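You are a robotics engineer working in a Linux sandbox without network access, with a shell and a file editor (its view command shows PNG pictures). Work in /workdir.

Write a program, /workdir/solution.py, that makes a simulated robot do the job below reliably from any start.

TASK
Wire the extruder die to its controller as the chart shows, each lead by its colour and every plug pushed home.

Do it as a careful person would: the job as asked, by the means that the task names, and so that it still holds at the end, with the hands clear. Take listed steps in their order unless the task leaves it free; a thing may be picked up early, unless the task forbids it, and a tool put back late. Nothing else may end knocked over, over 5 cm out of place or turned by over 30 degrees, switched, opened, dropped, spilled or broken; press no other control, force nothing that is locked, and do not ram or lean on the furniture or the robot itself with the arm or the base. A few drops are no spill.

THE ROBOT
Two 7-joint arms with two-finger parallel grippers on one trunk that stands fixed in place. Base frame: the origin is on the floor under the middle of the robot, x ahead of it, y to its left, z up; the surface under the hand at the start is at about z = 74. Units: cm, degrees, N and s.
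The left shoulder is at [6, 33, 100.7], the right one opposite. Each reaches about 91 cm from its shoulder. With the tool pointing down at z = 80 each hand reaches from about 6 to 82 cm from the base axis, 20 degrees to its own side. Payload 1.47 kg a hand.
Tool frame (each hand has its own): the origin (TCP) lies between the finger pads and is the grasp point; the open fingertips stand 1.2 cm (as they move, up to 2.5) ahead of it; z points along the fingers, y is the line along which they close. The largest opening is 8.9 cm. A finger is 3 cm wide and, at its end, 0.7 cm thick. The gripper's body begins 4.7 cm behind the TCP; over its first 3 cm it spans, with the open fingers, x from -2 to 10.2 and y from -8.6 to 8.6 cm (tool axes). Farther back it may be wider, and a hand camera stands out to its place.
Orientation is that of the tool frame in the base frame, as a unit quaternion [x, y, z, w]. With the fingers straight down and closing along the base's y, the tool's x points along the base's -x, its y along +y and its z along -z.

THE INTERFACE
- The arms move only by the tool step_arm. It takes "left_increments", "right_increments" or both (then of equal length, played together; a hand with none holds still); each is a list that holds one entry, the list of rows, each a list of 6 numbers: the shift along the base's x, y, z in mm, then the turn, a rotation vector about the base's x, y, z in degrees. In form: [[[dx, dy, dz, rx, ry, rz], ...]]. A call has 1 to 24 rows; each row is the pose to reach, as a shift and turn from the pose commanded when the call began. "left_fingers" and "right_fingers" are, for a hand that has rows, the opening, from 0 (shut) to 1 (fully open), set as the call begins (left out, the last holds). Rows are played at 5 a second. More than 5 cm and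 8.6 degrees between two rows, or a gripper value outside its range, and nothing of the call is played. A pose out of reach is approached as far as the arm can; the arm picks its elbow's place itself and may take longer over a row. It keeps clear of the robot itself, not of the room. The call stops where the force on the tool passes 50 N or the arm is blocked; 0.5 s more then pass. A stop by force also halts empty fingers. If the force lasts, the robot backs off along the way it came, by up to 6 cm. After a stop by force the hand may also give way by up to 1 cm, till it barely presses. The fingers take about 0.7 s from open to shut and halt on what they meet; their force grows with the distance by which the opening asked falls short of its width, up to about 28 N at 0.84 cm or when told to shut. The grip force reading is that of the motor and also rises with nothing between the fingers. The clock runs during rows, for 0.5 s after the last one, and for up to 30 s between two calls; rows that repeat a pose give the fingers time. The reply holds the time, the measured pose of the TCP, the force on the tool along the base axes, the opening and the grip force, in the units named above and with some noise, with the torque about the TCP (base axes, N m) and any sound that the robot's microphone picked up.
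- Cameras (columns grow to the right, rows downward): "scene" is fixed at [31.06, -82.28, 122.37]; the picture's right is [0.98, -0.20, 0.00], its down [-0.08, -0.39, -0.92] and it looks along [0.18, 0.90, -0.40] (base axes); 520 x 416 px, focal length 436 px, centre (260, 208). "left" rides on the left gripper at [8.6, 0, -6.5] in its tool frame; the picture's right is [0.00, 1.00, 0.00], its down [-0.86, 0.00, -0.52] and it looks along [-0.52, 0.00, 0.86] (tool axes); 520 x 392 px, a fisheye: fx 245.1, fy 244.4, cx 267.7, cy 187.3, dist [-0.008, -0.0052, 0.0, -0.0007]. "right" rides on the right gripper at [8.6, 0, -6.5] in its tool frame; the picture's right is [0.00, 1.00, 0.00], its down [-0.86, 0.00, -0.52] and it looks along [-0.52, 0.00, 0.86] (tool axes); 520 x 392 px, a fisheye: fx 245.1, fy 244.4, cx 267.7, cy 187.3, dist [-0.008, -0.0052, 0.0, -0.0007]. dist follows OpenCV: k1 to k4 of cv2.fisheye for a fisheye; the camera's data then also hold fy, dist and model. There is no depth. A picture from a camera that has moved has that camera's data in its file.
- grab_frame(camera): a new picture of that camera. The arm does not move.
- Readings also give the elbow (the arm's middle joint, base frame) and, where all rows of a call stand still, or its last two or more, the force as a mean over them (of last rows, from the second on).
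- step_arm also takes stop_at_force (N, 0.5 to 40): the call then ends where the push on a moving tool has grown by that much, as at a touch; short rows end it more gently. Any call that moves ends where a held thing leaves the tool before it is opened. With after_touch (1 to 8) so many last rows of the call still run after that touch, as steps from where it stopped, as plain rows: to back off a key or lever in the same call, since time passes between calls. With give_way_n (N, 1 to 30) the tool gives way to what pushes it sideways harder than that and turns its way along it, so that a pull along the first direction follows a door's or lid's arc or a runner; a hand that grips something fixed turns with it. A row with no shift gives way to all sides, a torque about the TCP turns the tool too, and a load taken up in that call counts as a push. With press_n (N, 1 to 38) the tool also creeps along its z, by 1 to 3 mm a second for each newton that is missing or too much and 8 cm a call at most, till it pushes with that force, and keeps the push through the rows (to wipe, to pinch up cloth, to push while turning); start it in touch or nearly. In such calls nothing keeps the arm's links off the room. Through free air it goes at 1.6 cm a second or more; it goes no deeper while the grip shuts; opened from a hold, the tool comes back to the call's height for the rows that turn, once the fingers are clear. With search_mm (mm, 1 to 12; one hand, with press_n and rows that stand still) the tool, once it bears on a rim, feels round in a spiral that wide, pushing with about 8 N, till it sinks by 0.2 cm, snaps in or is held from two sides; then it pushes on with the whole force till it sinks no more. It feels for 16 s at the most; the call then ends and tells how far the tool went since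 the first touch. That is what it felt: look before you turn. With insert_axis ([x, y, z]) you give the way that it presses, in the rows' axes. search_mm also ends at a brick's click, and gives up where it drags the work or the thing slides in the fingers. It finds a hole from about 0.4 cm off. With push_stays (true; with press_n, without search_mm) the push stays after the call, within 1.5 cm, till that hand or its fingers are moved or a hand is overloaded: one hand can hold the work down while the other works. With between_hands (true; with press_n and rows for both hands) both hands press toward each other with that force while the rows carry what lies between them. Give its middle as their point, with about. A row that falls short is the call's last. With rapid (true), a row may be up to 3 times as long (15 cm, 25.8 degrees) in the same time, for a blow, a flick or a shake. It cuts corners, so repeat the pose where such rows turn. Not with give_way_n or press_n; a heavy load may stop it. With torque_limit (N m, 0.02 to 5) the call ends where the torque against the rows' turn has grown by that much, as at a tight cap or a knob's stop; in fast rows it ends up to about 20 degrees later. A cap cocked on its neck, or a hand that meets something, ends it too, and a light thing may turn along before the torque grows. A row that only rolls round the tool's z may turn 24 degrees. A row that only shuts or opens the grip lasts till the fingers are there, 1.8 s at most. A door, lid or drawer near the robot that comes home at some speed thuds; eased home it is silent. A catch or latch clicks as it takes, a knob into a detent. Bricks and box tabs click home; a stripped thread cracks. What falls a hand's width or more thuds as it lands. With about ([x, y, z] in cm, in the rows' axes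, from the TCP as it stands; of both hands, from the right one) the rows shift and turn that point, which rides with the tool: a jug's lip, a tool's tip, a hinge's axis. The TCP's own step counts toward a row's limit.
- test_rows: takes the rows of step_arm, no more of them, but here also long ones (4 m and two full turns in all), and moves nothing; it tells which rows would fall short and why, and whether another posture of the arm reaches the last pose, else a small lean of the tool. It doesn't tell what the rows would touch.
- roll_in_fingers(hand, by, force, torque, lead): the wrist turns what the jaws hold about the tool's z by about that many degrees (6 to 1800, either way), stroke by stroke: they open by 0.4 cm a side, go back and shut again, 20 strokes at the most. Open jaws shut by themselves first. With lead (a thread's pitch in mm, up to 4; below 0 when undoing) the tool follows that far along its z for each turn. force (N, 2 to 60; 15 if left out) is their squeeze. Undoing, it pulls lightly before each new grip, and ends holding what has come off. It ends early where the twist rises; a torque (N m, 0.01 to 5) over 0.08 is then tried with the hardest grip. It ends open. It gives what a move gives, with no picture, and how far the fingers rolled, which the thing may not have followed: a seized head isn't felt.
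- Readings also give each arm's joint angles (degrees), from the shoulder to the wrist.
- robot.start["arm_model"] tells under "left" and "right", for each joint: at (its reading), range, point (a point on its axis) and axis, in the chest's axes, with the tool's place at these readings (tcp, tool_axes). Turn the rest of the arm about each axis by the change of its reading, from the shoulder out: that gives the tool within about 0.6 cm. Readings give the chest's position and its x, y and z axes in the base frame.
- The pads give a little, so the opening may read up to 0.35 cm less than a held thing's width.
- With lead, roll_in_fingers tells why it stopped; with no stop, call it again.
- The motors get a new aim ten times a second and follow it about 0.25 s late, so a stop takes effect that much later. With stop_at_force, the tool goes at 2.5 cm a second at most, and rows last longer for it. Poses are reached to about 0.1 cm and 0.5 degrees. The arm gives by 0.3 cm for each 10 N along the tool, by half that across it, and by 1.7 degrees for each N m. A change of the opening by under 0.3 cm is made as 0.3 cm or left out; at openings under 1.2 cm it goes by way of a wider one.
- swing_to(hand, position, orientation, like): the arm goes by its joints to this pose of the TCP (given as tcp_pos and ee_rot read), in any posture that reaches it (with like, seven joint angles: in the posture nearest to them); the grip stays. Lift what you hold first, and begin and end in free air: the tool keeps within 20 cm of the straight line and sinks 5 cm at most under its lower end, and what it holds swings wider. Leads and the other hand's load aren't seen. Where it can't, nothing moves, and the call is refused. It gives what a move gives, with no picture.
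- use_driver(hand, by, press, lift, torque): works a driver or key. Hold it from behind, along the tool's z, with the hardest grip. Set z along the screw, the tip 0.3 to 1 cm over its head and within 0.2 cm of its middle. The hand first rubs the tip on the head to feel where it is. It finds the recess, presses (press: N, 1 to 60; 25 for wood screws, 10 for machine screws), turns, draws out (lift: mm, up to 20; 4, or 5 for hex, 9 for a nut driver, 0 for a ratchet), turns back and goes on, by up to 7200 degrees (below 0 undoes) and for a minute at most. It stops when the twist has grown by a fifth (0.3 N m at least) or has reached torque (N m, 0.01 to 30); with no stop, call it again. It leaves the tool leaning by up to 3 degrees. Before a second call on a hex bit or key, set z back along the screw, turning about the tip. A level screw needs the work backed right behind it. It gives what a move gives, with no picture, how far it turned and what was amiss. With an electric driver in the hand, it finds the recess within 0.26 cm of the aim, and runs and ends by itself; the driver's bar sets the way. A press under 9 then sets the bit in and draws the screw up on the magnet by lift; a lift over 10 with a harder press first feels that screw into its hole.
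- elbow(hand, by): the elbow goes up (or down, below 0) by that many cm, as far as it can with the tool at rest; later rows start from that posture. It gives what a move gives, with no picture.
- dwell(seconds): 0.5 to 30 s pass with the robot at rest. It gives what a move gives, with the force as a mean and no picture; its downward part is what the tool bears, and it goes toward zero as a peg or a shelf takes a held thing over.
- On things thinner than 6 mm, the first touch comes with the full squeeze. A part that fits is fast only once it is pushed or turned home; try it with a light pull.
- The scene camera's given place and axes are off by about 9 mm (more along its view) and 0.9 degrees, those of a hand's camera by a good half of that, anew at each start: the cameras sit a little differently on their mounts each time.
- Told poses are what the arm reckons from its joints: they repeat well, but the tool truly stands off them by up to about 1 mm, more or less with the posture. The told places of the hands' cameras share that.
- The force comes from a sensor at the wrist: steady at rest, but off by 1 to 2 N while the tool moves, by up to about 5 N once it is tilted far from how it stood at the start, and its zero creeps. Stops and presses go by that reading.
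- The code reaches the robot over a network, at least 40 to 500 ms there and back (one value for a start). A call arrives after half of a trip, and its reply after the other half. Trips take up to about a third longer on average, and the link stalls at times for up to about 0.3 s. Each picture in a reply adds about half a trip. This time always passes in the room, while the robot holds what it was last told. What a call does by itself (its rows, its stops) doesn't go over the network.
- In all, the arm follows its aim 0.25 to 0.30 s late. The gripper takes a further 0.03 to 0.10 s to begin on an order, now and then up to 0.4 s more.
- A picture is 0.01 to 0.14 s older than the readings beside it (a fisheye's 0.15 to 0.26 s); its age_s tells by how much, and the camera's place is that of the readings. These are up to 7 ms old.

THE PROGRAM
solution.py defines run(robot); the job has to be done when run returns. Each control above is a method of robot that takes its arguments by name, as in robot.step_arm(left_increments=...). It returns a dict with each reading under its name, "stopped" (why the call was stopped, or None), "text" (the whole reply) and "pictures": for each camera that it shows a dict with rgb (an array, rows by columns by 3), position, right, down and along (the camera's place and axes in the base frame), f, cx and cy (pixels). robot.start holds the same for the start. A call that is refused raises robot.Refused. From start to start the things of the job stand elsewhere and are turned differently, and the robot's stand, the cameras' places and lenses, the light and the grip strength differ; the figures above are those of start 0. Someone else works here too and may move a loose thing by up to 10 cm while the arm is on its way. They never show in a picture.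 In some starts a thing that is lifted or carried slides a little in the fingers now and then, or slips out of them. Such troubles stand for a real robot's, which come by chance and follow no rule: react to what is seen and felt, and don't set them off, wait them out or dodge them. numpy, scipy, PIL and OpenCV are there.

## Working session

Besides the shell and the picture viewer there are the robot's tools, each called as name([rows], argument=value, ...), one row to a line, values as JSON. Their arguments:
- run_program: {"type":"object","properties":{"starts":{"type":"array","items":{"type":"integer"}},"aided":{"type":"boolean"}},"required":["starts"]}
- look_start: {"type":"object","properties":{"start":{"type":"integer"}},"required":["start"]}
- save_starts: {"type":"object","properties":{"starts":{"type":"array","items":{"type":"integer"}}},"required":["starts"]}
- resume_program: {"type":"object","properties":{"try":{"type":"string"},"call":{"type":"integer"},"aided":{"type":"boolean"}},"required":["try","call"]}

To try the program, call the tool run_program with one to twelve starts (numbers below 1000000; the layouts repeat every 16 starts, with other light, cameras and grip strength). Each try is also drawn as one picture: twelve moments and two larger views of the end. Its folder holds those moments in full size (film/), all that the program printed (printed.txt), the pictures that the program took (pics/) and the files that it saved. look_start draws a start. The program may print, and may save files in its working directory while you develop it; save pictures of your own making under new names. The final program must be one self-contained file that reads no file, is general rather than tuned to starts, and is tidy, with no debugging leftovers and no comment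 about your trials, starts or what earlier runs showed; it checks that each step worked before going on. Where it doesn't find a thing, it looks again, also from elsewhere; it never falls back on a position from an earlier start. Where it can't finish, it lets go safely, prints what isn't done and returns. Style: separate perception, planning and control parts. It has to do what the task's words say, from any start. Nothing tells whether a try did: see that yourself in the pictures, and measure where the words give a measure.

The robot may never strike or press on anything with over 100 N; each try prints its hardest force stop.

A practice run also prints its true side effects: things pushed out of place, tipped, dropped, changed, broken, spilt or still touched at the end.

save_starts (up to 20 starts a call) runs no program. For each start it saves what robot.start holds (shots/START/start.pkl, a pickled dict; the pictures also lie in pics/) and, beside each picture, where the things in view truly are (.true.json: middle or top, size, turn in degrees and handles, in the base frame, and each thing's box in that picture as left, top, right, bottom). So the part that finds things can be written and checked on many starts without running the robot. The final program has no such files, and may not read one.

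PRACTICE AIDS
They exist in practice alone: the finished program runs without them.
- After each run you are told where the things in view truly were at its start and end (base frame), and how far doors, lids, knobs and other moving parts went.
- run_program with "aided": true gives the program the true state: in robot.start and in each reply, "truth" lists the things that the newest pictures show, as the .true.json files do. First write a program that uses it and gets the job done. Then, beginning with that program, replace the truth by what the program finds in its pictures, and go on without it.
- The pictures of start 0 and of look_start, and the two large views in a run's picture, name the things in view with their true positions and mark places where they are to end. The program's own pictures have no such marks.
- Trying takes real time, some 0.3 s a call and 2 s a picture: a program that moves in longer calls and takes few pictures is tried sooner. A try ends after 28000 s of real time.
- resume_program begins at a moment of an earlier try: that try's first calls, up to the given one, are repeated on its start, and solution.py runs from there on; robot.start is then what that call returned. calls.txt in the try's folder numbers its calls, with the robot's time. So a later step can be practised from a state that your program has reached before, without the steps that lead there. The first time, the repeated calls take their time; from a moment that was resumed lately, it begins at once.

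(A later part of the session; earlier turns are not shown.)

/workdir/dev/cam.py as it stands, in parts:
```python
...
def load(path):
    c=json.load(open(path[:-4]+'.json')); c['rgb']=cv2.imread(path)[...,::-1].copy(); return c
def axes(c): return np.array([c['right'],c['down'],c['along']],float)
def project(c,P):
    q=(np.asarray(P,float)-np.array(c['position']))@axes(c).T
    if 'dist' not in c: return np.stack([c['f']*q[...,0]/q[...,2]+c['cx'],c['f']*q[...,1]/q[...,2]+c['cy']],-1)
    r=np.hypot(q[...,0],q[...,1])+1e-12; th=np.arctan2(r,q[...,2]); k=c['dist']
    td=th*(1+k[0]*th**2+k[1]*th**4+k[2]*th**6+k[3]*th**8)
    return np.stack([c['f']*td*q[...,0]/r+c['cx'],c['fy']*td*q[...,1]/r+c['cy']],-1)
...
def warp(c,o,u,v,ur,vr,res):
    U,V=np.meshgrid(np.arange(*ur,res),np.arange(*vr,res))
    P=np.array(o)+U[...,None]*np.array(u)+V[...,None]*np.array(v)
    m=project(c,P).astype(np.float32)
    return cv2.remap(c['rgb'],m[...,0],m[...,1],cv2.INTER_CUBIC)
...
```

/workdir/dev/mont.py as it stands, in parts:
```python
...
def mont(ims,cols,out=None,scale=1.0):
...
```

View /workdir/pics/a.png

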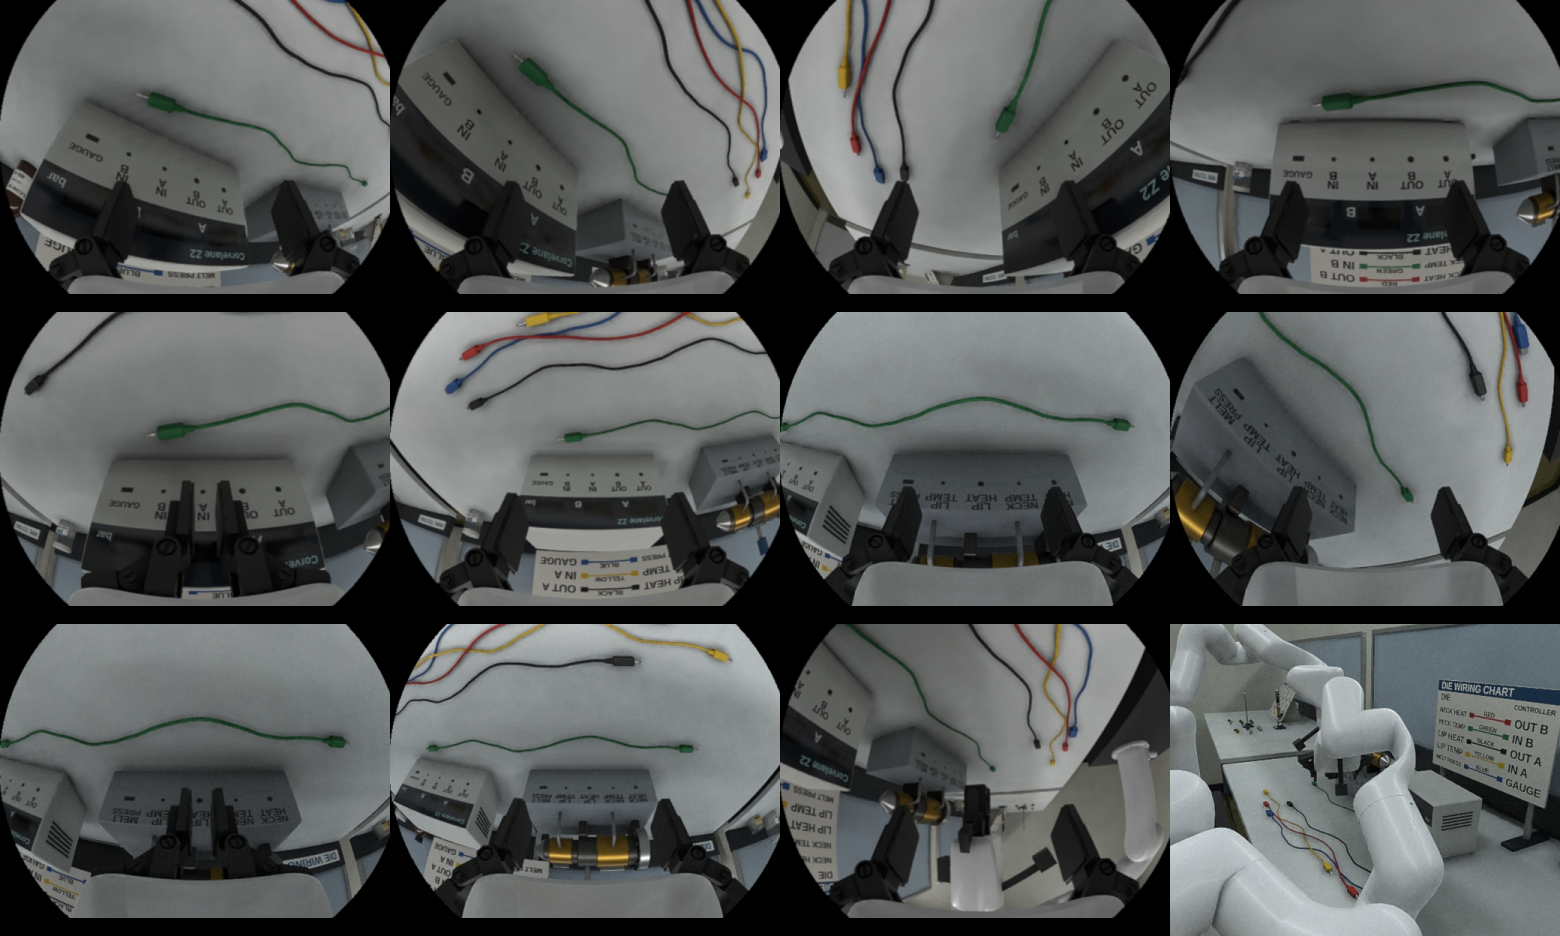

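```bash
cd /workdir; cat > dev/ba1.py <<'EOF'
import sys; sys.path.insert(0,'/workdir/dev')
from cam import *; from mont import mont
from scipy.optimize import least_squares
from scipy.spatial.transform import Rotation as Rot
from scipy import ndimage as ni
def corrected(c,x):
    A=axes(c); d=dict(c); d['position']=np.array(c['position'])+x[:3]@A
    B=Rot.from_rotvec(x[3:6],degrees=True).as_matrix().T@A
    d['right'],d['down'],d['along']=B; return d
def holes(p,sp):
    a=np.radians(p[3]); u=np.array([np.sin(a),-np.cos(a),0])
    return np.array(p[:3])+np.outer(sp,u),u
def detect(c,p,sp,rad):
    H,u=holes(p,sp); out=[]
    for k,h in enumerate(H):
        res=0.04
        w=warp(c,h,u,[0,0,1],(-1.6,1.601),(-1.2,1.201),res).astype(float).mean(2)
        w=ni.gaussian_filter(w,1.0)
        bg=np.percentile(w,65)
        if bg<35: continue
        dk=1-w/bg
        lab,n=ni.label(dk>0.2)
        best=None
        for j in range(1,n+1):
            m=lab==j
            ys,xs=np.nonzero(m)
            if ys.min()==0 or xs.min()==0 or ys.max()==m.shape[0]-1 or xs.max()==m.shape[1]-1: continue
            if m.sum()<30: continue
            cy,cx=ys.mean()*res-1.2,xs.mean()*res-1.6
            if np.hypot(cx,cy)>rad: continue
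            m=ni.binary_dilation(m,iterations=3); wt=np.clip(dk-0.05,0,None)*m
            cy,cx=ni.center_of_mass(wt); cy=cy*res-1.2; cx=cx*res-1.6
            if best is None or np.hypot(cx,cy)<np.hypot(*best[:2]): best=(cx,cy,(dk*m).sum()*res*res/dk[m].max())
        if best and (dk>0.25).mean()<0.25: out.append((k,project(c,h+best[0]*u+[0,0,best[1]]),best[2]))
    return out
def solve(run,h,views,verbose=True):
    cs=[pickle.load(open(f'{run}/{h}{k}.pkl','rb'))[0] for k in views]
    cx,cy,yaw,z=(62.8,-11.9,-6,79.6) if h=='right' else (61.5,21.6,5,78.5)
    a=np.radians(yaw); x=np.r_[np.zeros(6),cx-6.5*np.cos(a),cy-6.5*np.sin(a),z,yaw,4.15]
    for it in range(4):
        sp=np.arange(-2,3)*x[10]
        obs=[(i,k,uv,ar) for i,c in enumerate(cs) for k,uv,ar in detect(corrected(c,x),x[6:10],sp,0.9 if it==0 else 0.4)]
        def f(x):
            H,_=holes(x[6:10],np.arange(-2,3)*x[10]); cc=[corrected(c,x) for c in cs]
            return np.concatenate([project(cc[i],H[k])-uv for i,k,uv,_ in obs]+[x[:6]/0.5*0.3])
        r=least_squares(f,x,loss='soft_l1',f_scale=0.5); x=r.x
    e=r.fun[:-6].reshape(-1,2)
    print(run[-7:],h,len(obs),'cam',x[:6].round(2),'panel',x[6:].round(3),'rms',np.sqrt((e**2).mean()).round(2))
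    if verbose:
        print('   per view',[ (views[i],e[[j for j,o in enumerate(obs) if o[0]==i]].mean(0).round(1).tolist()) for i in range(len(cs)) if any(o[0]==i for o in obs)])
        print('   dia',[np.round(2*np.sqrt(np.median([o[3] for o in obs if o[1]==k])/np.pi),2) for k in range(5)])
    return x
if __name__=='__main__':
  out={}
  for run in ['runs/003_start0','runs/003_start16','runs/003_start32']:
    for h in ['right','left']:
        out[run,h]=solve(run,h,list(range(13)))
        solve(run,h,[1,2,4,12],False)
  pickle.dump(out,open('dev/ba1.pkl','wb'))
EOF
python3 dev/ba1.py
```

```text
_start0 right 60 cam [-0.02 -0.43  1.04 -0.05 -0.07 -0.08] panel [ 56.245 -11.363  78.869  -5.781   3.998] rms 0.24
   per view [(0, [-0.1, -0.0]), (1, [0.1, -0.2]), (2, [-0.3, 0.5]), (3, [-0.2, -0.2]), (4, [-0.1, 0.0]), (5, [-0.3, 0.1]), (6, [0.3, -0.0]), (7, [-0.1, -0.0]), (8, [0.1, 0.0]), (9, [0.1, -0.2]), (10, [-0.0, 0.1]), (11, [-0.1, 0.2]), (12, [0.6, -0.1])]
   dia [np.float64(0.64), np.float64(0.65), np.float64(0.47), np.float64(0.47), np.float64(0.96)]
_start0 right 20 cam [-0.14  0.12  0.48 -0.01  0.25 -0.39] panel [ 56.256 -11.358  79.617  -5.364   4.008] rms 0.23
_start0 left 58 cam [-0.06  0.24  0.56 -0.11  0.05 -0.06] panel [54.97  21.05  78.725  5.204  3.998] rms 0.18
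   per view [(0, [0.1, 0.1]), (1, [0.1, -0.0]), (2, [0.0, -0.3]), (3, [-0.2, -0.0]), (4, [-0.2, -0.1]), (5, [-0.1, -0.0]), (6, [0.0, -0.1]), (7, [-0.2, -0.1]), (8, [-0.0, 0.3]), (9, [0.0, 0.1]), (10, [0.4, 0.3]), (11, [-0.2, -0.0]), (12, [0.2, -0.0])]
   dia [np.float64(0.63), np.float64(0.42), np.float64(0.63), np.float64(0.43), np.float64(0.94)]
_start0 left 20 cam [-0.06  0.36  0.47 -0.15  0.12 -0.13] panel [54.969 21.078 78.919  5.314  3.99 ] rms 0.14
start16 right 58 cam [-0.28 -0.16  0.38 -0.13  0.02 -0.05] panel [ 56.299 -11.255  78.91   -5.699   4.007] rms 0.12
   per view [(0, [0.0, -0.1]), (1, [0.0, -0.1]), (2, [-0.0, 0.1]), (3, [-0.1, -0.0]), (4, [-0.0, -0.1]), (5, [-0.1, 0.1]), (6, [0.1, -0.0]), (7, [-0.2, -0.1]), (8, [0.1, -0.0]), (9, [-0.0, 0.1]), (10, [-0.0, 0.1]), (11, [0.0, -0.2]), (12, [0.1, 0.1])]
   dia [np.float64(0.66), np.float64(0.67), np.float64(0.47), np.float64(0.47), np.float64(0.99)]
start16 right 20 cam [-0.32  0.13  0.12 -0.19  0.07 -0.11] panel [ 56.283 -11.268  79.34   -5.632   3.997] rms 0.07
start16 left 58 cam [-0.15 -0.01 -1.47  0.56  0.44 -0.13] panel [54.987 20.906 78.66   5.125  4.008] rms 0.23
   per view [(0, [0.0, -0.3]), (1, [-0.2, -0.5]), (2, [0.0, -0.2]), (3, [-0.0, -0.1]), (4, [-0.2, -0.3]), (5, [-0.0, -0.0]), (6, [0.3, 0.2]), (7, [0.0, 0.4]), (8, [-0.2, 0.4]), (9, [0.1, 0.2]), (10, [-0.1, 0.3]), (11, [0.1, 0.3]), (12, [0.1, -0.0])]
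   dia [np.float64(0.63), np.float64(0.44), np.float64(0.62), np.float64(0.44), np.float64(0.93)]
start16 left 20 cam [-0.16 -0.63 -0.9   0.44  0.51 -0.31] panel [54.974 20.935 77.904  5.386  3.999] rms 0.11
start32 right 59 cam [-0.27 -0.01 -0.6   0.03  0.54  0.15] panel [ 56.277 -11.334  78.981  -5.754   3.997] rms 0.13
   per view [(0, [-0.0, 0.1]), (1, [0.2, -0.3]), (2, [-0.1, 0.3]), (3, [0.0, -0.1]), (4, [-0.0, -0.1]), (5, [-0.0, 0.1]), (6, [0.1, -0.1]), (7, [0.1, -0.1]), (8, [-0.1, 0.0]), (9, [-0.2, -0.0]), (10, [0.0, 0.1]), (11, [0.0, 0.1]), (12, [0.1, 0.0])]
   dia [np.float64(0.66), np.float64(0.67), np.float64(0.47), np.float64(0.47), np.float64(0.99)]
start32 right 20 cam [-0.3  -0.35 -0.28 -0.01  0.51  0.18] panel [ 56.267 -11.38   78.537  -5.825   3.995] rms 0.14
start32 left 57 cam [-0.49  0.21 -0.8  -0.64 -0.03  0.13] panel [55.028 21.1   78.783  5.298  4.002] rms 0.15
   per view [(0, [0.3, -0.1]), (1, [0.3, -0.0]), (2, [0.0, 0.2]), (3, [-0.0, -0.0]), (4, [-0.0, 0.1]), (5, [0.0, 0.1]), (6, [0.2, -0.1]), (7, [-0.1, -0.2]), (8, [-0.0, -0.1]), (9, [-0.1, 0.1]), (10, [-0.2, -0.0]), (11, [-0.3, -0.1]), (12, [-0.0, 0.0])]
   dia [np.float64(0.63), np.float64(0.44), np.float64(0.63), np.float64(0.44), np.float64(0.94)]
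start32 left 20 cam [-0.47 -0.3  -0.25 -0.63 -0.13  0.25] panel [55.018 21.066 78.064  5.105  3.991] rms 0.1
```

```bash
cd /workdir; cat > dev/f1.py <<'EOF'
import sys; sys.path.insert(0,'/workdir/dev')
from ba1 import *
X=pickle.load(open('dev/ba1.pkl','rb'))
def tool_of(c):
    A=axes(c)  # rows: right, down, along in base
    s=0.5165; co=np.sqrt(1-s*s)
    At=np.array([[0,1,0],[-co,0,-s],[-s,0,co]])
    R=A.T@At
    return np.array(c['position'])-R@np.array([8.6,0,-6.5]),R
if __name__=='__main__':
  ims=[]
  for (run,h),x in list(X.items())[:4]:
    c,st=pickle.load(open(f'{run}/{h}7.pkl','rb'))
    R=Rot.from_quat(st[h+'_ee_rot']).as_matrix(); p=np.array(st[h+'_tcp_pos'])
    print((np.array(c['position'])-p)@R, (axes(c)@R).round(3).tolist(), c['f'],c['cx'],c['cy'])
    cc=corrected(c,x)
    for s in (1,-1):
        w=warp(cc,p+R[:,1]*s*st[h+'_finger_gap']/2,R[:,0],-R[:,2],(-3,4),(-3,5),0.02)
        w=(np.clip(w/120.,0,1)**0.6*255).astype(np.uint8)[...,::-1].copy()
        for k in range(8): cv2.line(w,(k*50,0),(k*50,400),(0,0,255) if k==3 else (255,150,0)); cv2.line(w,(0,k*50),(400,k*50),(0,0,255) if k==3 else (255,150,0))
        ims.append(w)
  mont(ims,4,'pics/a.png')
  c,st=pickle.load(open('runs/003_start0/right7.pkl','rb'))
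  w=(np.clip(c['rgb'][220:,:]/200.,0,1)**0.5*255).astype(np.uint8)
  cv2.imwrite('pics/b.png',cv2.resize(w,None,fx=3,fy=3,interpolation=cv2.INTER_CUBIC))
EOF
python3 dev/f1.py
```

```text
[ 8.62829686  0.01503127 -6.51015878] [[0.001, 1.0, -0.001], [-0.856, 0.0, -0.517], [-0.517, 0.001, 0.856]] 245.1 267.7 187.3
[ 8.59087986e+00  3.99335861e-03 -6.39178122e+00] [[0.0, 1.0, -0.0], [-0.856, 0.0, -0.517], [-0.517, 0.0, 0.856]] 245.1 267.7 187.3
[ 8.64436046  0.04222079 -6.53410665] [[-0.0, 1.0, 0.001], [-0.856, 0.0, -0.516], [-0.516, -0.001, 0.856]] 245.1 267.7 187.3
[ 8.45918578e+00  3.94553029e-03 -6.12630071e+00] [[0.001, 1.0, -0.0], [-0.857, 0.001, -0.516], [-0.516, 0.001, 0.857]] 245.1 267.7 187.3
```

View /workdir/pics/a.png

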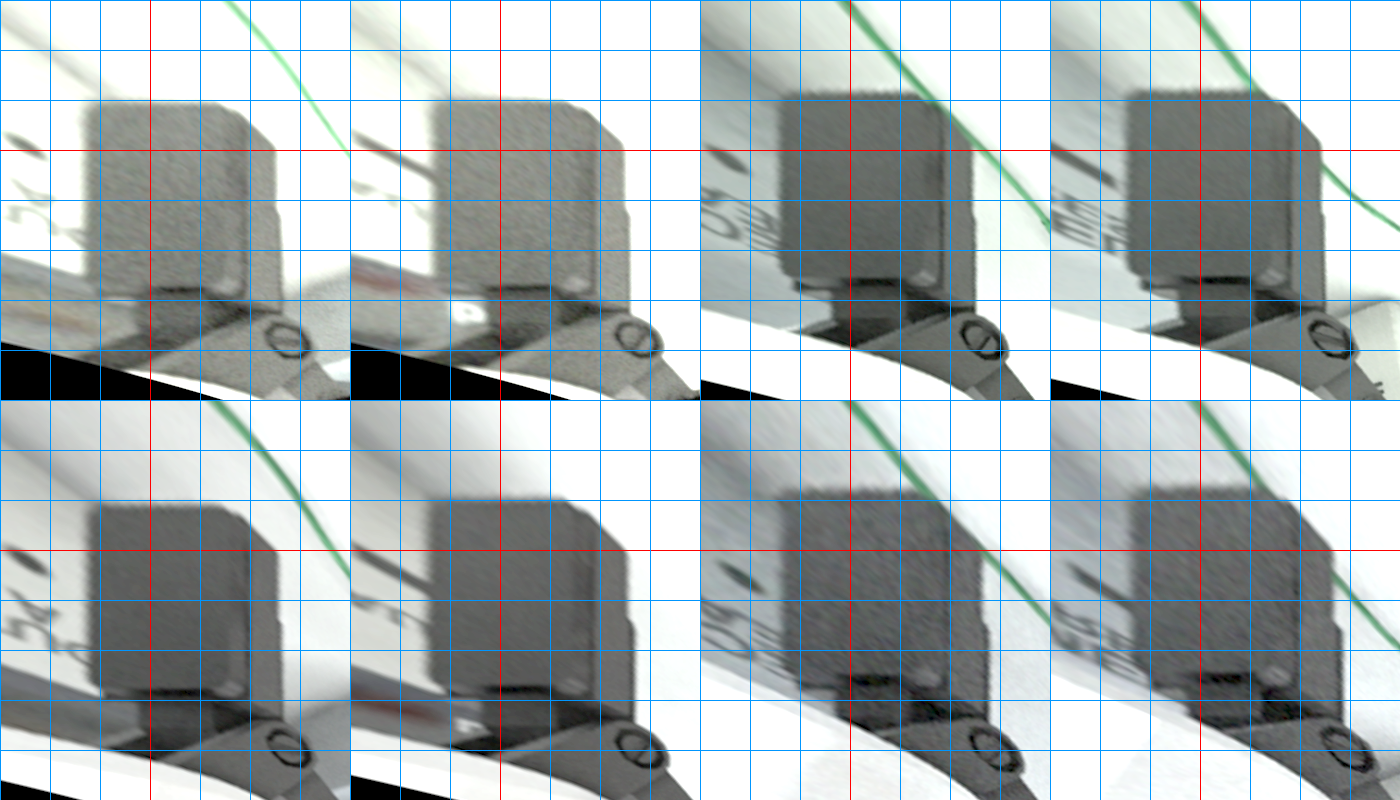

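View /workdir/pics/b.png

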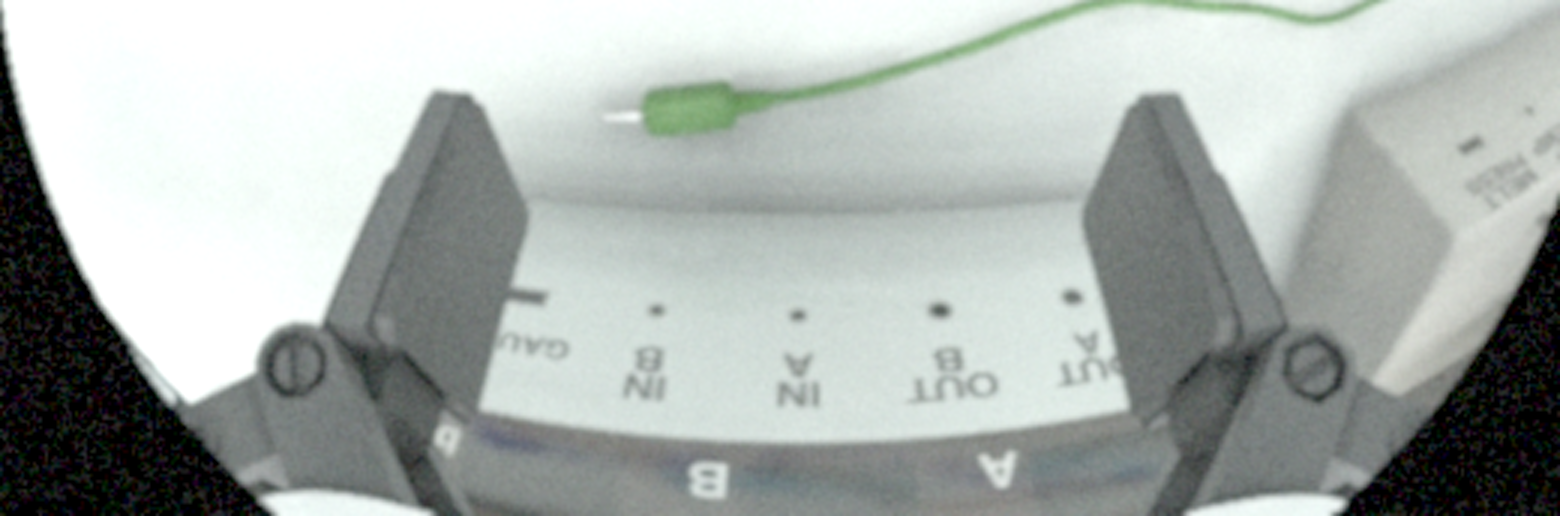

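```bash
cd /workdir; python3 - <<'EOF'
import sys; sys.path.insert(0,'/workdir/dev')
from ba1 import *
np.set_printoptions(precision=3,suppress=True,linewidth=200)
for i in range(0,16,2):
    d=pickle.load(open(f'shots/{i}/start.pkl','rb'))
    o=[]
    for h in ['left','right']:
        c=d['pictures'][h]; R=Rot.from_quat(d[h+'_ee_rot']).as_matrix(); p=np.array(d[h+'_tcp_pos'])
        o.append(((np.array(c['position'])-p)@R,c['f'],c['cx'],c['cy']))
    print(i,o)
for k in range(0,13,2):
    o=[]
    for run,h in [('runs/003_start16','left'),('runs/003_start0','right')]:
        c,st=pickle.load(open(f'{run}/{h}{k}.pkl','rb'))
        R=Rot.from_quat(st[h+'_ee_rot']).as_matrix(); p=np.array(st[h+'_tcp_pos'])
        o.append((np.array(c['position'])-p)@R)
    print(k,o)
EOF
```

```text
0 [(array([ 8.63 ,  0.023, -6.36 ]), 245.1, 267.7, 187.3), (array([ 8.643,  0.013, -6.513]), 245.1, 267.7, 187.3)]
2 [(array([ 8.64 , -0.013, -6.36 ]), 245.1, 267.7, 187.3), (array([ 8.67 , -0.027, -6.51 ]), 245.1, 267.7, 187.3)]
4 [(array([ 8.66,  0.03, -6.34]), 245.1, 267.7, 187.3), (array([ 8.6  , -0.013, -6.51 ]), 245.1, 267.7, 187.3)]
6 [(array([ 8.63, -0.01, -6.35]), 245.1, 267.7, 187.3), (array([ 8.65 ,  0.043, -6.53 ]), 245.1, 267.7, 187.3)]
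8 [(array([ 8.64,  0.  , -6.32]), 245.1, 267.7, 187.3), (array([ 8.663, -0.008, -6.523]), 245.1, 267.7, 187.3)]
10 [(array([ 8.63,  0.01, -6.37]), 245.1, 267.7, 187.3), (array([ 8.66, -0.04, -6.51]), 245.1, 267.7, 187.3)]
12 [(array([ 8.56, -0.01, -6.3 ]), 245.1, 267.7, 187.3), (array([ 8.59 , -0.017, -6.48 ]), 245.1, 267.7, 187.3)]
14 [(array([ 8.64 , -0.003, -6.36 ]), 245.1, 267.7, 187.3), (array([ 8.63, -0.01, -6.49]), 245.1, 267.7, 187.3)]
0 [array([ 8.53 , -0.025, -6.098]), array([ 8.578,  0.038, -6.518])]
2 [array([ 8.511,  0.007, -6.105]), array([ 8.603,  0.001, -6.465])]
4 [array([ 8.485,  0.008, -6.127]), array([ 8.613,  0.035, -6.524])]
6 [array([ 8.586, -0.001, -6.123]), array([ 8.596,  0.041, -6.516])]
8 [array([ 8.5  ,  0.039, -6.129]), array([ 8.599,  0.014, -6.491])]
10 [array([ 8.507,  0.033, -6.112]), array([ 8.603,  0.013, -6.489])]
12 [array([ 8.524, -0.017, -6.117]), array([ 8.625,  0.011, -6.497])]
```

```bash
cd /workdir; cat > dev/g1.py <<'EOF'
import sys; sys.path.insert(0,'/workdir/dev')
from ba1 import *
X=pickle.load(open('dev/ba1.pkl','rb'))
xr=X['runs/003_start0','right']; xl=X['runs/003_start0','left']
ims=[]
def view(path,x,c0,yaw):
    c=corrected(pickle.load(open(path,'rb'))[0],x)
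    a=np.radians(yaw+90); u=np.array([np.cos(a),np.sin(a),0]); c0=np.array([*c0,74.6])
    d=c0-np.array(c['position']); d/=np.linalg.norm(d); v=np.cross(u,d); v/=np.linalg.norm(v)
    w=warp(c,c0,u,v,(-3.5,3.5),(-1.75,1.75),0.0140)[...,::-1].copy()
    for k in np.arange(-3,3.1,0.5): cv2.line(w,(int((k+3.5)/0.014),0),(int((k+3.5)/0.014),250 if k%1==0 else 30),(255,0,255) if k==0 else (255,255,0))
    for k in np.arange(-1.5,1.6,0.5): cv2.line(w,(0,int((k+1.75)/0.014)),(40,int((k+1.75)/0.014)),(255,0,255))
    cv2.putText(w,'along %.2f down %.2f'%(d@u,-d[2]),(50,240),0,0.5,(0,0,255))
    ims.append(w)
r='runs/002_start0/'
view(r+'c3.pkl',xr,(51.8,-14.2),-176); view('runs/003_start0/right8.pkl',xr,(51.8,-14.2),-176);view('runs/003_start0/right2.pkl',xr,(51.8,-14.2),-176)
view(r+'p1.pkl',xr,(34.7,-25.4),-173); view(r+'p3.pkl',xr,(34.7,-25.4),-173);view(r+'p3.pkl',xr,(42.8,-28.2),-171)
view(r+'p3.pkl',xr,(38.6,-31.1),-168); view(r+'p1.pkl',xr,(38.6,-31.1),-168);view(r+'p4.pkl',xl,(27.7,19.0),4)
mont(ims,3,'pics/a.png')
EOF
python3 dev/g1.py
```

```text
(no output)
```

View /workdir/pics/a.png

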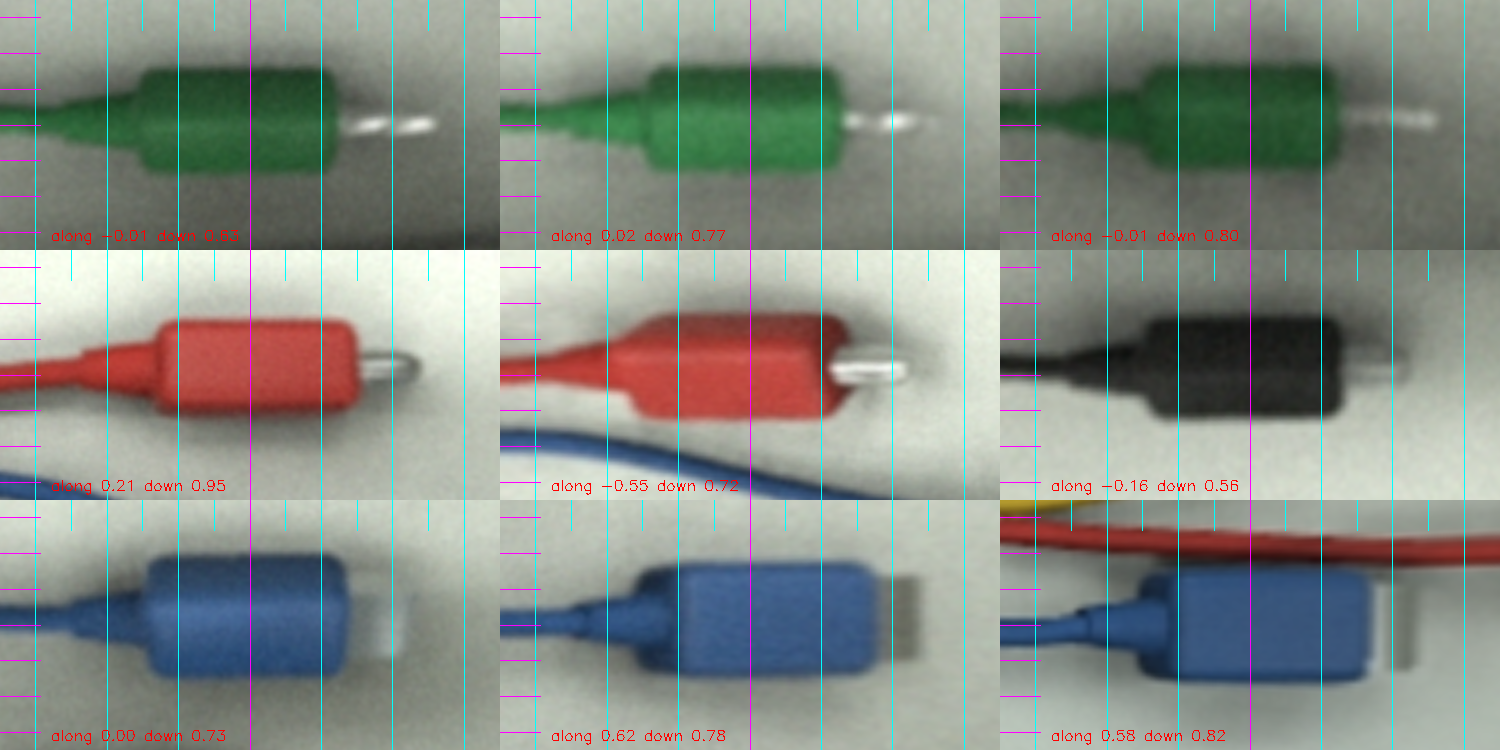

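```bash
cd /workdir; cat > dev/g2.py <<'EOF'
import sys; sys.path.insert(0,'/workdir/dev')
from ba1 import *
X=pickle.load(open('dev/ba1.pkl','rb'))
ims=[]
for run,n in [('runs/003_start0','side0'),('runs/003_start0','side1'),('runs/003_start32','side1')]:
    c,st=pickle.load(open(f'{run}/{n}.pkl','rb')); c=corrected(c,X[run,'right'])
    R=Rot.from_quat(st['left_ee_rot']).as_matrix(); p=np.array(st['left_tcp_pos'])
    w=warp(c,p-R[:,1]*1.0,-R[:,0],R[:,2],(-13,7),(-18,4),0.04)
    w=(np.clip(w/220.,0,1)**0.6*255).astype(np.uint8)[...,::-1].copy()
    for k in range(-12,7,2): cv2.line(w,((k+13)*25,0),((k+13)*25,600),(0,0,255) if k==0 else (255,150,0))
    for k in range(-18,4,2): cv2.line(w,(0,(k+18)*25),(600,(k+18)*25),(0,0,255) if k==0 else (255,150,0))
    ims.append(w)
mont(ims,3,'pics/a.png')
EOF
python3 dev/g2.py
```

```text
(no output)
```

View /workdir/pics/a.png

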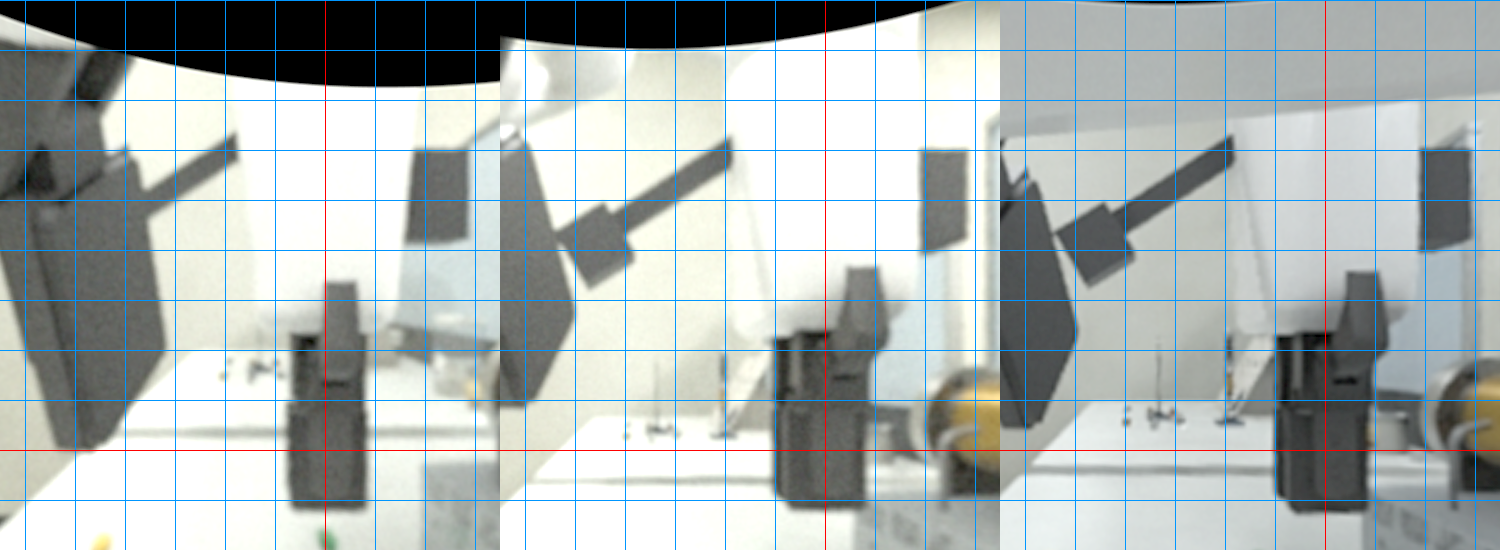

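```bash
cd /workdir; cat > dev/base.py <<'EOF'
import numpy as np, cv2, time, pickle
from scipy.spatial.transform import Rotation as Rot
LOG=open('log.txt','w',buffering=1)
def log(*a): print(*a,file=LOG)
def tool_R(yaw, tilt):
    R0 = np.array([[-1.,0,0],[0,1,0],[0,0,-1]])
    return Rot.from_euler('z', yaw, degrees=True).as_matrix() @ Rot.from_euler('y', -tilt, degrees=True).as_matrix() @ R0
def hd(yaw): return np.array([np.cos(np.radians(yaw)),np.sin(np.radians(yaw)),0])
class Rig:
    def __init__(s, robot):
        s.r = robot; s.last = robot.start; s.n=0
    def pose(s, h):
        return np.array(s.last[h+'_tcp_pos'],float), Rot.from_quat(s.last[h+'_ee_rot']).as_matrix()
    def rows(s, h, p, R, step=4.0, turn=8.0, n=None):
        p0,R0 = s.pose(h)
        d = np.array(p,float)-p0; w = Rot.from_matrix(R@R0.T).as_rotvec(degrees=True)
        if n is None: n = max(1,int(np.ceil(max(np.linalg.norm(d)/step, np.linalg.norm(w)/turn))))
        return [list(map(float,np.r_[d*10*k/n, w*k/n])) for k in range(1,n+1)]
    def show(s,h,tag):
        L=s.last; q,Q=s.pose(h)
        extra=[l for l in L['text'].split('\n') if not l.startswith(('left','right','chest','clock'))]
        log(tag,h[0],q,'tilt %.1f'%np.degrees(np.arcsin(-Q[2,0])),'F',L[h+'_contact_force'],'M',L[h+'_moment'],'gap',L[h+'_finger_gap'],L[h+'_finger_force'],L['stopped'],'t',L['clock'],extra)
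    def raw(s,h,rows,fingers=None,tag='raw',**kw):
        a={h+'_increments':[[list(map(float,r)) for r in rows]]}
        if fingers is not None: a[h+'_fingers']=fingers
        s.last=s.r.step_arm(**a,**kw); s.show(h,tag); return s.last
    def move(s, h, p, R, fingers=None, step=4.0, **kw):
        rows = s.rows(h,p,R,step)
        if len(rows)>23:
            s.raw(h,rows[:20],fingers)
            return s.move(h,p,R,fingers,step,**kw)
        return s.raw(h,rows+[rows[-1]],fingers,tag='move '+str(np.round(p,2)),**kw)
    def grab(s,c,name=None):
        r=s.r.grab_frame(camera=c); s.last=r
        p=r['pictures'][c]
        if name: pickle.dump((p,{k:v for k,v in s.last.items() if k!='pictures'}),open(name+'.pkl','wb')); cv2.imwrite(name+'.png',p['rgb'][...,::-1])
        return p
EOF
cat > dev/e3.py <<'EOF'
PIN={'red':.95,'black':.95,'green':1.4,'yellow':1.4,'blue':.9}
PAN={'right':(np.array([56.27,-11.33,78.9]),-5.75,['black','red','yellow','green','blue']),'left':(np.array([54.98,21.05,78.75]),5.2,['red','green','black','yellow','blue'])}
T=14
def tcp_for(c,yaw):
    R=tool_R(yaw,T)
    corner=c+0.95*hd(yaw)+[0,0,-0.6+0.12+3*np.sin(np.radians(T))]
    return corner-R@[-1.5,0,2.49],R
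def run(robot):
    g=Rig(robot)
    truth=robot.start['truth']
    for col,h in [('black','right'),('black','left'),('green','left'),('blue','right')]:
        g.grab('scene')
        ts=[t for t in g.last['truth'] if t['name']==col+' plug']
        t=max(ts,key=lambda t:t['centre'][1]*(1 if h=='left' else -1)); log('=====',col,h,t)
        yaw=t['yaw']+90; c=np.array(t['centre'])+hd(yaw)*(1.0-PIN[col])/2
        p,R=tcp_for(c,yaw)
        g.move(h,p+[0,0,14],R,fingers=0.3); g.move(h,p+[0,0,3],R); g.grab(h,f'{col}{h}0')
        g.move(h,p,R,step=1.5); g.grab(h,f'{col}{h}1')
        g.raw(h,[[0]*6],0.0,'close'); g.grab(h,f'{col}{h}2')
        g.move(h,p+[0,0,7],R); g.grab(h,f'{col}{h}3')
        o,py,order=PAN[h]; n=hd(py); hole=o+hd(py-90)*4*(order.index(col)-2)
        p,R=tcp_for(hole-n*(1.4+PIN[col]+0.4),py)
        g.move(h,p-n*4+[0,0,3],R); g.grab(h,f'{col}{h}4')
        g.move(h,p,R,step=2); g.grab(h,f'{col}{h}5')
        log('home tcp',p+n*(PIN[col]+0.4))
        for k in range(12):
            r=g.raw(h,[np.r_[n*2,0,0,0]]*3,tag='push')
            if np.linalg.norm(r[h+'_contact_force'])>30: break
        g.grab(h,f'{col}{h}6')
        g.raw(h,[np.r_[-n*3,0,0,0]]*3,tag='relax')
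        g.raw(h,[np.r_[-n*1,0,0,0]]*3,tag='relax')
        g.raw(h,[[0]*6],0.27,'open'); g.grab(h,f'{col}{h}7')
        p,R=g.pose(h); g.move(h,p-R[:,2]*5,R); g.grab(h,f'{col}{h}8')
        g.move(h,[40,25 if h=='left' else -25,100],tool_R(0,0))
        g.grab(h,f'{col}{h}9')
    g.grab('scene','s')
EOF
cat dev/base.py dev/e3.py > solution.py
```

```text
(no output)
```

run_program(starts=[0], aided=true)

```text
start 0: the program crashed; ended at 0 s after 1 calls; force stops 0; side effects: none; picture: runs/004_start0/film.png
truly, at the start (base frame, cm): yellow lead middle [31.9, 10.9, 74.3]; yellow plug middle [30.3, 37.2, 74.6], turned 3.0 degrees; yellow plug middle [33.2, -15.4, 74.6], turned -179.0 degrees; red lead middle [32.9, 0.4, 74.4]; red plug middle [28.3, 26.3, 74.6], turned 7.0 degrees; red plug middle [34.7, -25.4, 74.6], turned -173.0 degrees; blue lead middle [32.3, -6.1, 74.2]; blue plug middle [27.7, 19.0, 74.6], turned 4.0 degrees; blue plug middle [38.6, -31.1, 74.6], turned -168.0 degrees; green lead middle [49.8, 12.0, 74.2]; green plug middle [48.0, 38.3, 74.6], turned 4.0 degrees; green plug middle [51.8, -14.2, 74.6], turned -176.0 degrees; black lead middle [38.8, -2.4, 74.2]; black plug middle [35.0, 23.4, 74.6], turned 9.0 degrees; black plug middle [42.8, -28.2, 74.6], turned -171.0 degrees; heater controller middle [62.8, -11.9, 81.2], turned -96.0 degrees
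truly, at the end (base frame, cm): yellow lead middle [31.9, 10.9, 74.3]; yellow plug middle [30.3, 37.2, 74.6], turned 3.0 degrees; yellow plug middle [33.2, -15.4, 74.6], turned -179.0 degrees; red lead middle [32.9, 0.4, 74.4]; red plug middle [28.3, 26.3, 74.6], turned 7.0 degrees; red plug middle [34.7, -25.4, 74.6], turned -173.0 degrees; blue lead middle [32.3, -6.1, 74.2]; blue plug middle [27.7, 19.0, 74.6], turned 4.0 degrees; blue plug middle [38.6, -31.1, 74.6], turned -168.0 degrees; green lead middle [49.8, 12.0, 74.2]; green plug middle [48.0, 38.3, 74.6], turned 4.0 degrees; green plug middle [51.8, -14.2, 74.6], turned -176.0 degrees; black lead middle [38.8, -2.4, 74.2]; black plug middle [35.0, 23.4, 74.6], turned 9.0 degrees; black plug middle [42.8, -28.2, 74.6], turned -171.0 degrees; heater controller middle [62.8, -11.9, 81.2], turned -96.0 degrees
Traceback (most recent call last):
  File "solution.py", line 54, in run
    g.move(h,p+[0,0,14],R,fingers=0.3); g.move(h,p+[0,0,3],R); g.grab(h,f'{col}{h}0')
    ~~~~~~^^^^^^^^^^^^^^^^^^^^^^^^^^^^
  File "solution.py", line 28, in move
    rows = s.rows(h,p,R,step)
  File "solution.py", line 15, in rows
    p0,R0 = s.pose(h)
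            ~~~~~~^^^
  File "solution.py", line 13, in pose
    return np.array(s.last[h+'_tcp_pos'],float), Rot.from_quat(s.last[h+'_ee_rot']).as_matrix()
                    ~~~~~~^^^^^^^^^^^^^^
KeyError: 'right_tcp_pos'
```

```bash
cd /workdir; sed -i "s/r=s.r.grab_frame(camera=c); s.last=r/r=s.r.grab_frame(camera=c); s.last={**s.last,**{k:v for k,v in r.items() if k in ('truth','clock')}}/" dev/base.py; cat dev/base.py dev/e3.py > solution.py
```

```text
(no output)
```

run_program(starts=[0], aided=true)

```text
start 0: the program ran to its end; ended at 154 s after 138 calls; force stops 0; side effects: none; picture: runs/005_start0/film.png
truly, at the start (base frame, cm): yellow lead middle [31.9, 10.9, 74.3]; yellow plug middle [30.3, 37.2, 74.6], turned 3.0 degrees; yellow plug middle [33.2, -15.4, 74.6], turned -179.0 degrees; red lead middle [32.9, 0.4, 74.4]; red plug middle [28.3, 26.3, 74.6], turned 7.0 degrees; red plug middle [34.7, -25.4, 74.6], turned -173.0 degrees; blue lead middle [32.3, -6.1, 74.2]; blue plug middle [27.7, 19.0, 74.6], turned 4.0 degrees; blue plug middle [38.6, -31.1, 74.6], turned -168.0 degrees; green lead middle [49.8, 12.0, 74.2]; green plug middle [48.0, 38.3, 74.6], turned 4.0 degrees; green plug middle [51.8, -14.2, 74.6], turned -176.0 degrees; black lead middle [38.8, -2.4, 74.2]; black plug middle [35.0, 23.4, 74.6], turned 9.0 degrees; black plug middle [42.8, -28.2, 74.6], turned -171.0 degrees; heater controller middle [62.8, -11.9, 81.2], turned -96.0 degrees
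truly, at the end (base frame, cm): yellow lead middle [31.9, 10.9, 74.3]; yellow plug middle [30.3, 37.2, 74.6], turned 3.0 degrees; yellow plug middle [33.2, -15.4, 74.6], turned -179.0 degrees; red lead middle [33.0, 0.4, 74.5]; red plug middle [28.3, 26.3, 74.6], turned 7.0 degrees; red plug middle [34.7, -25.4, 74.6], turned -172.0 degrees; blue lead middle [35.6, -4.8, 75.2]; blue plug middle [27.7, 18.9, 74.6], turned 6.0 degrees; blue plug middle [54.1, -19.1, 78.9], turned -96.0 degrees; green lead middle [45.1, 10.0, 74.2]; green plug middle [51.9, 27.9, 74.6], turned -69.0 degrees; green plug middle [51.8, -13.5, 74.6], turned 180.0 degrees; black lead middle [42.3, 8.6, 76.0]; black plug middle [53.6, 20.9, 78.9], turned -85.0 degrees; black plug middle [55.7, -3.2, 78.9], turned -96.0 degrees; extruder die middle [61.5, 21.6, 85.7], turned -85.0 degrees
```

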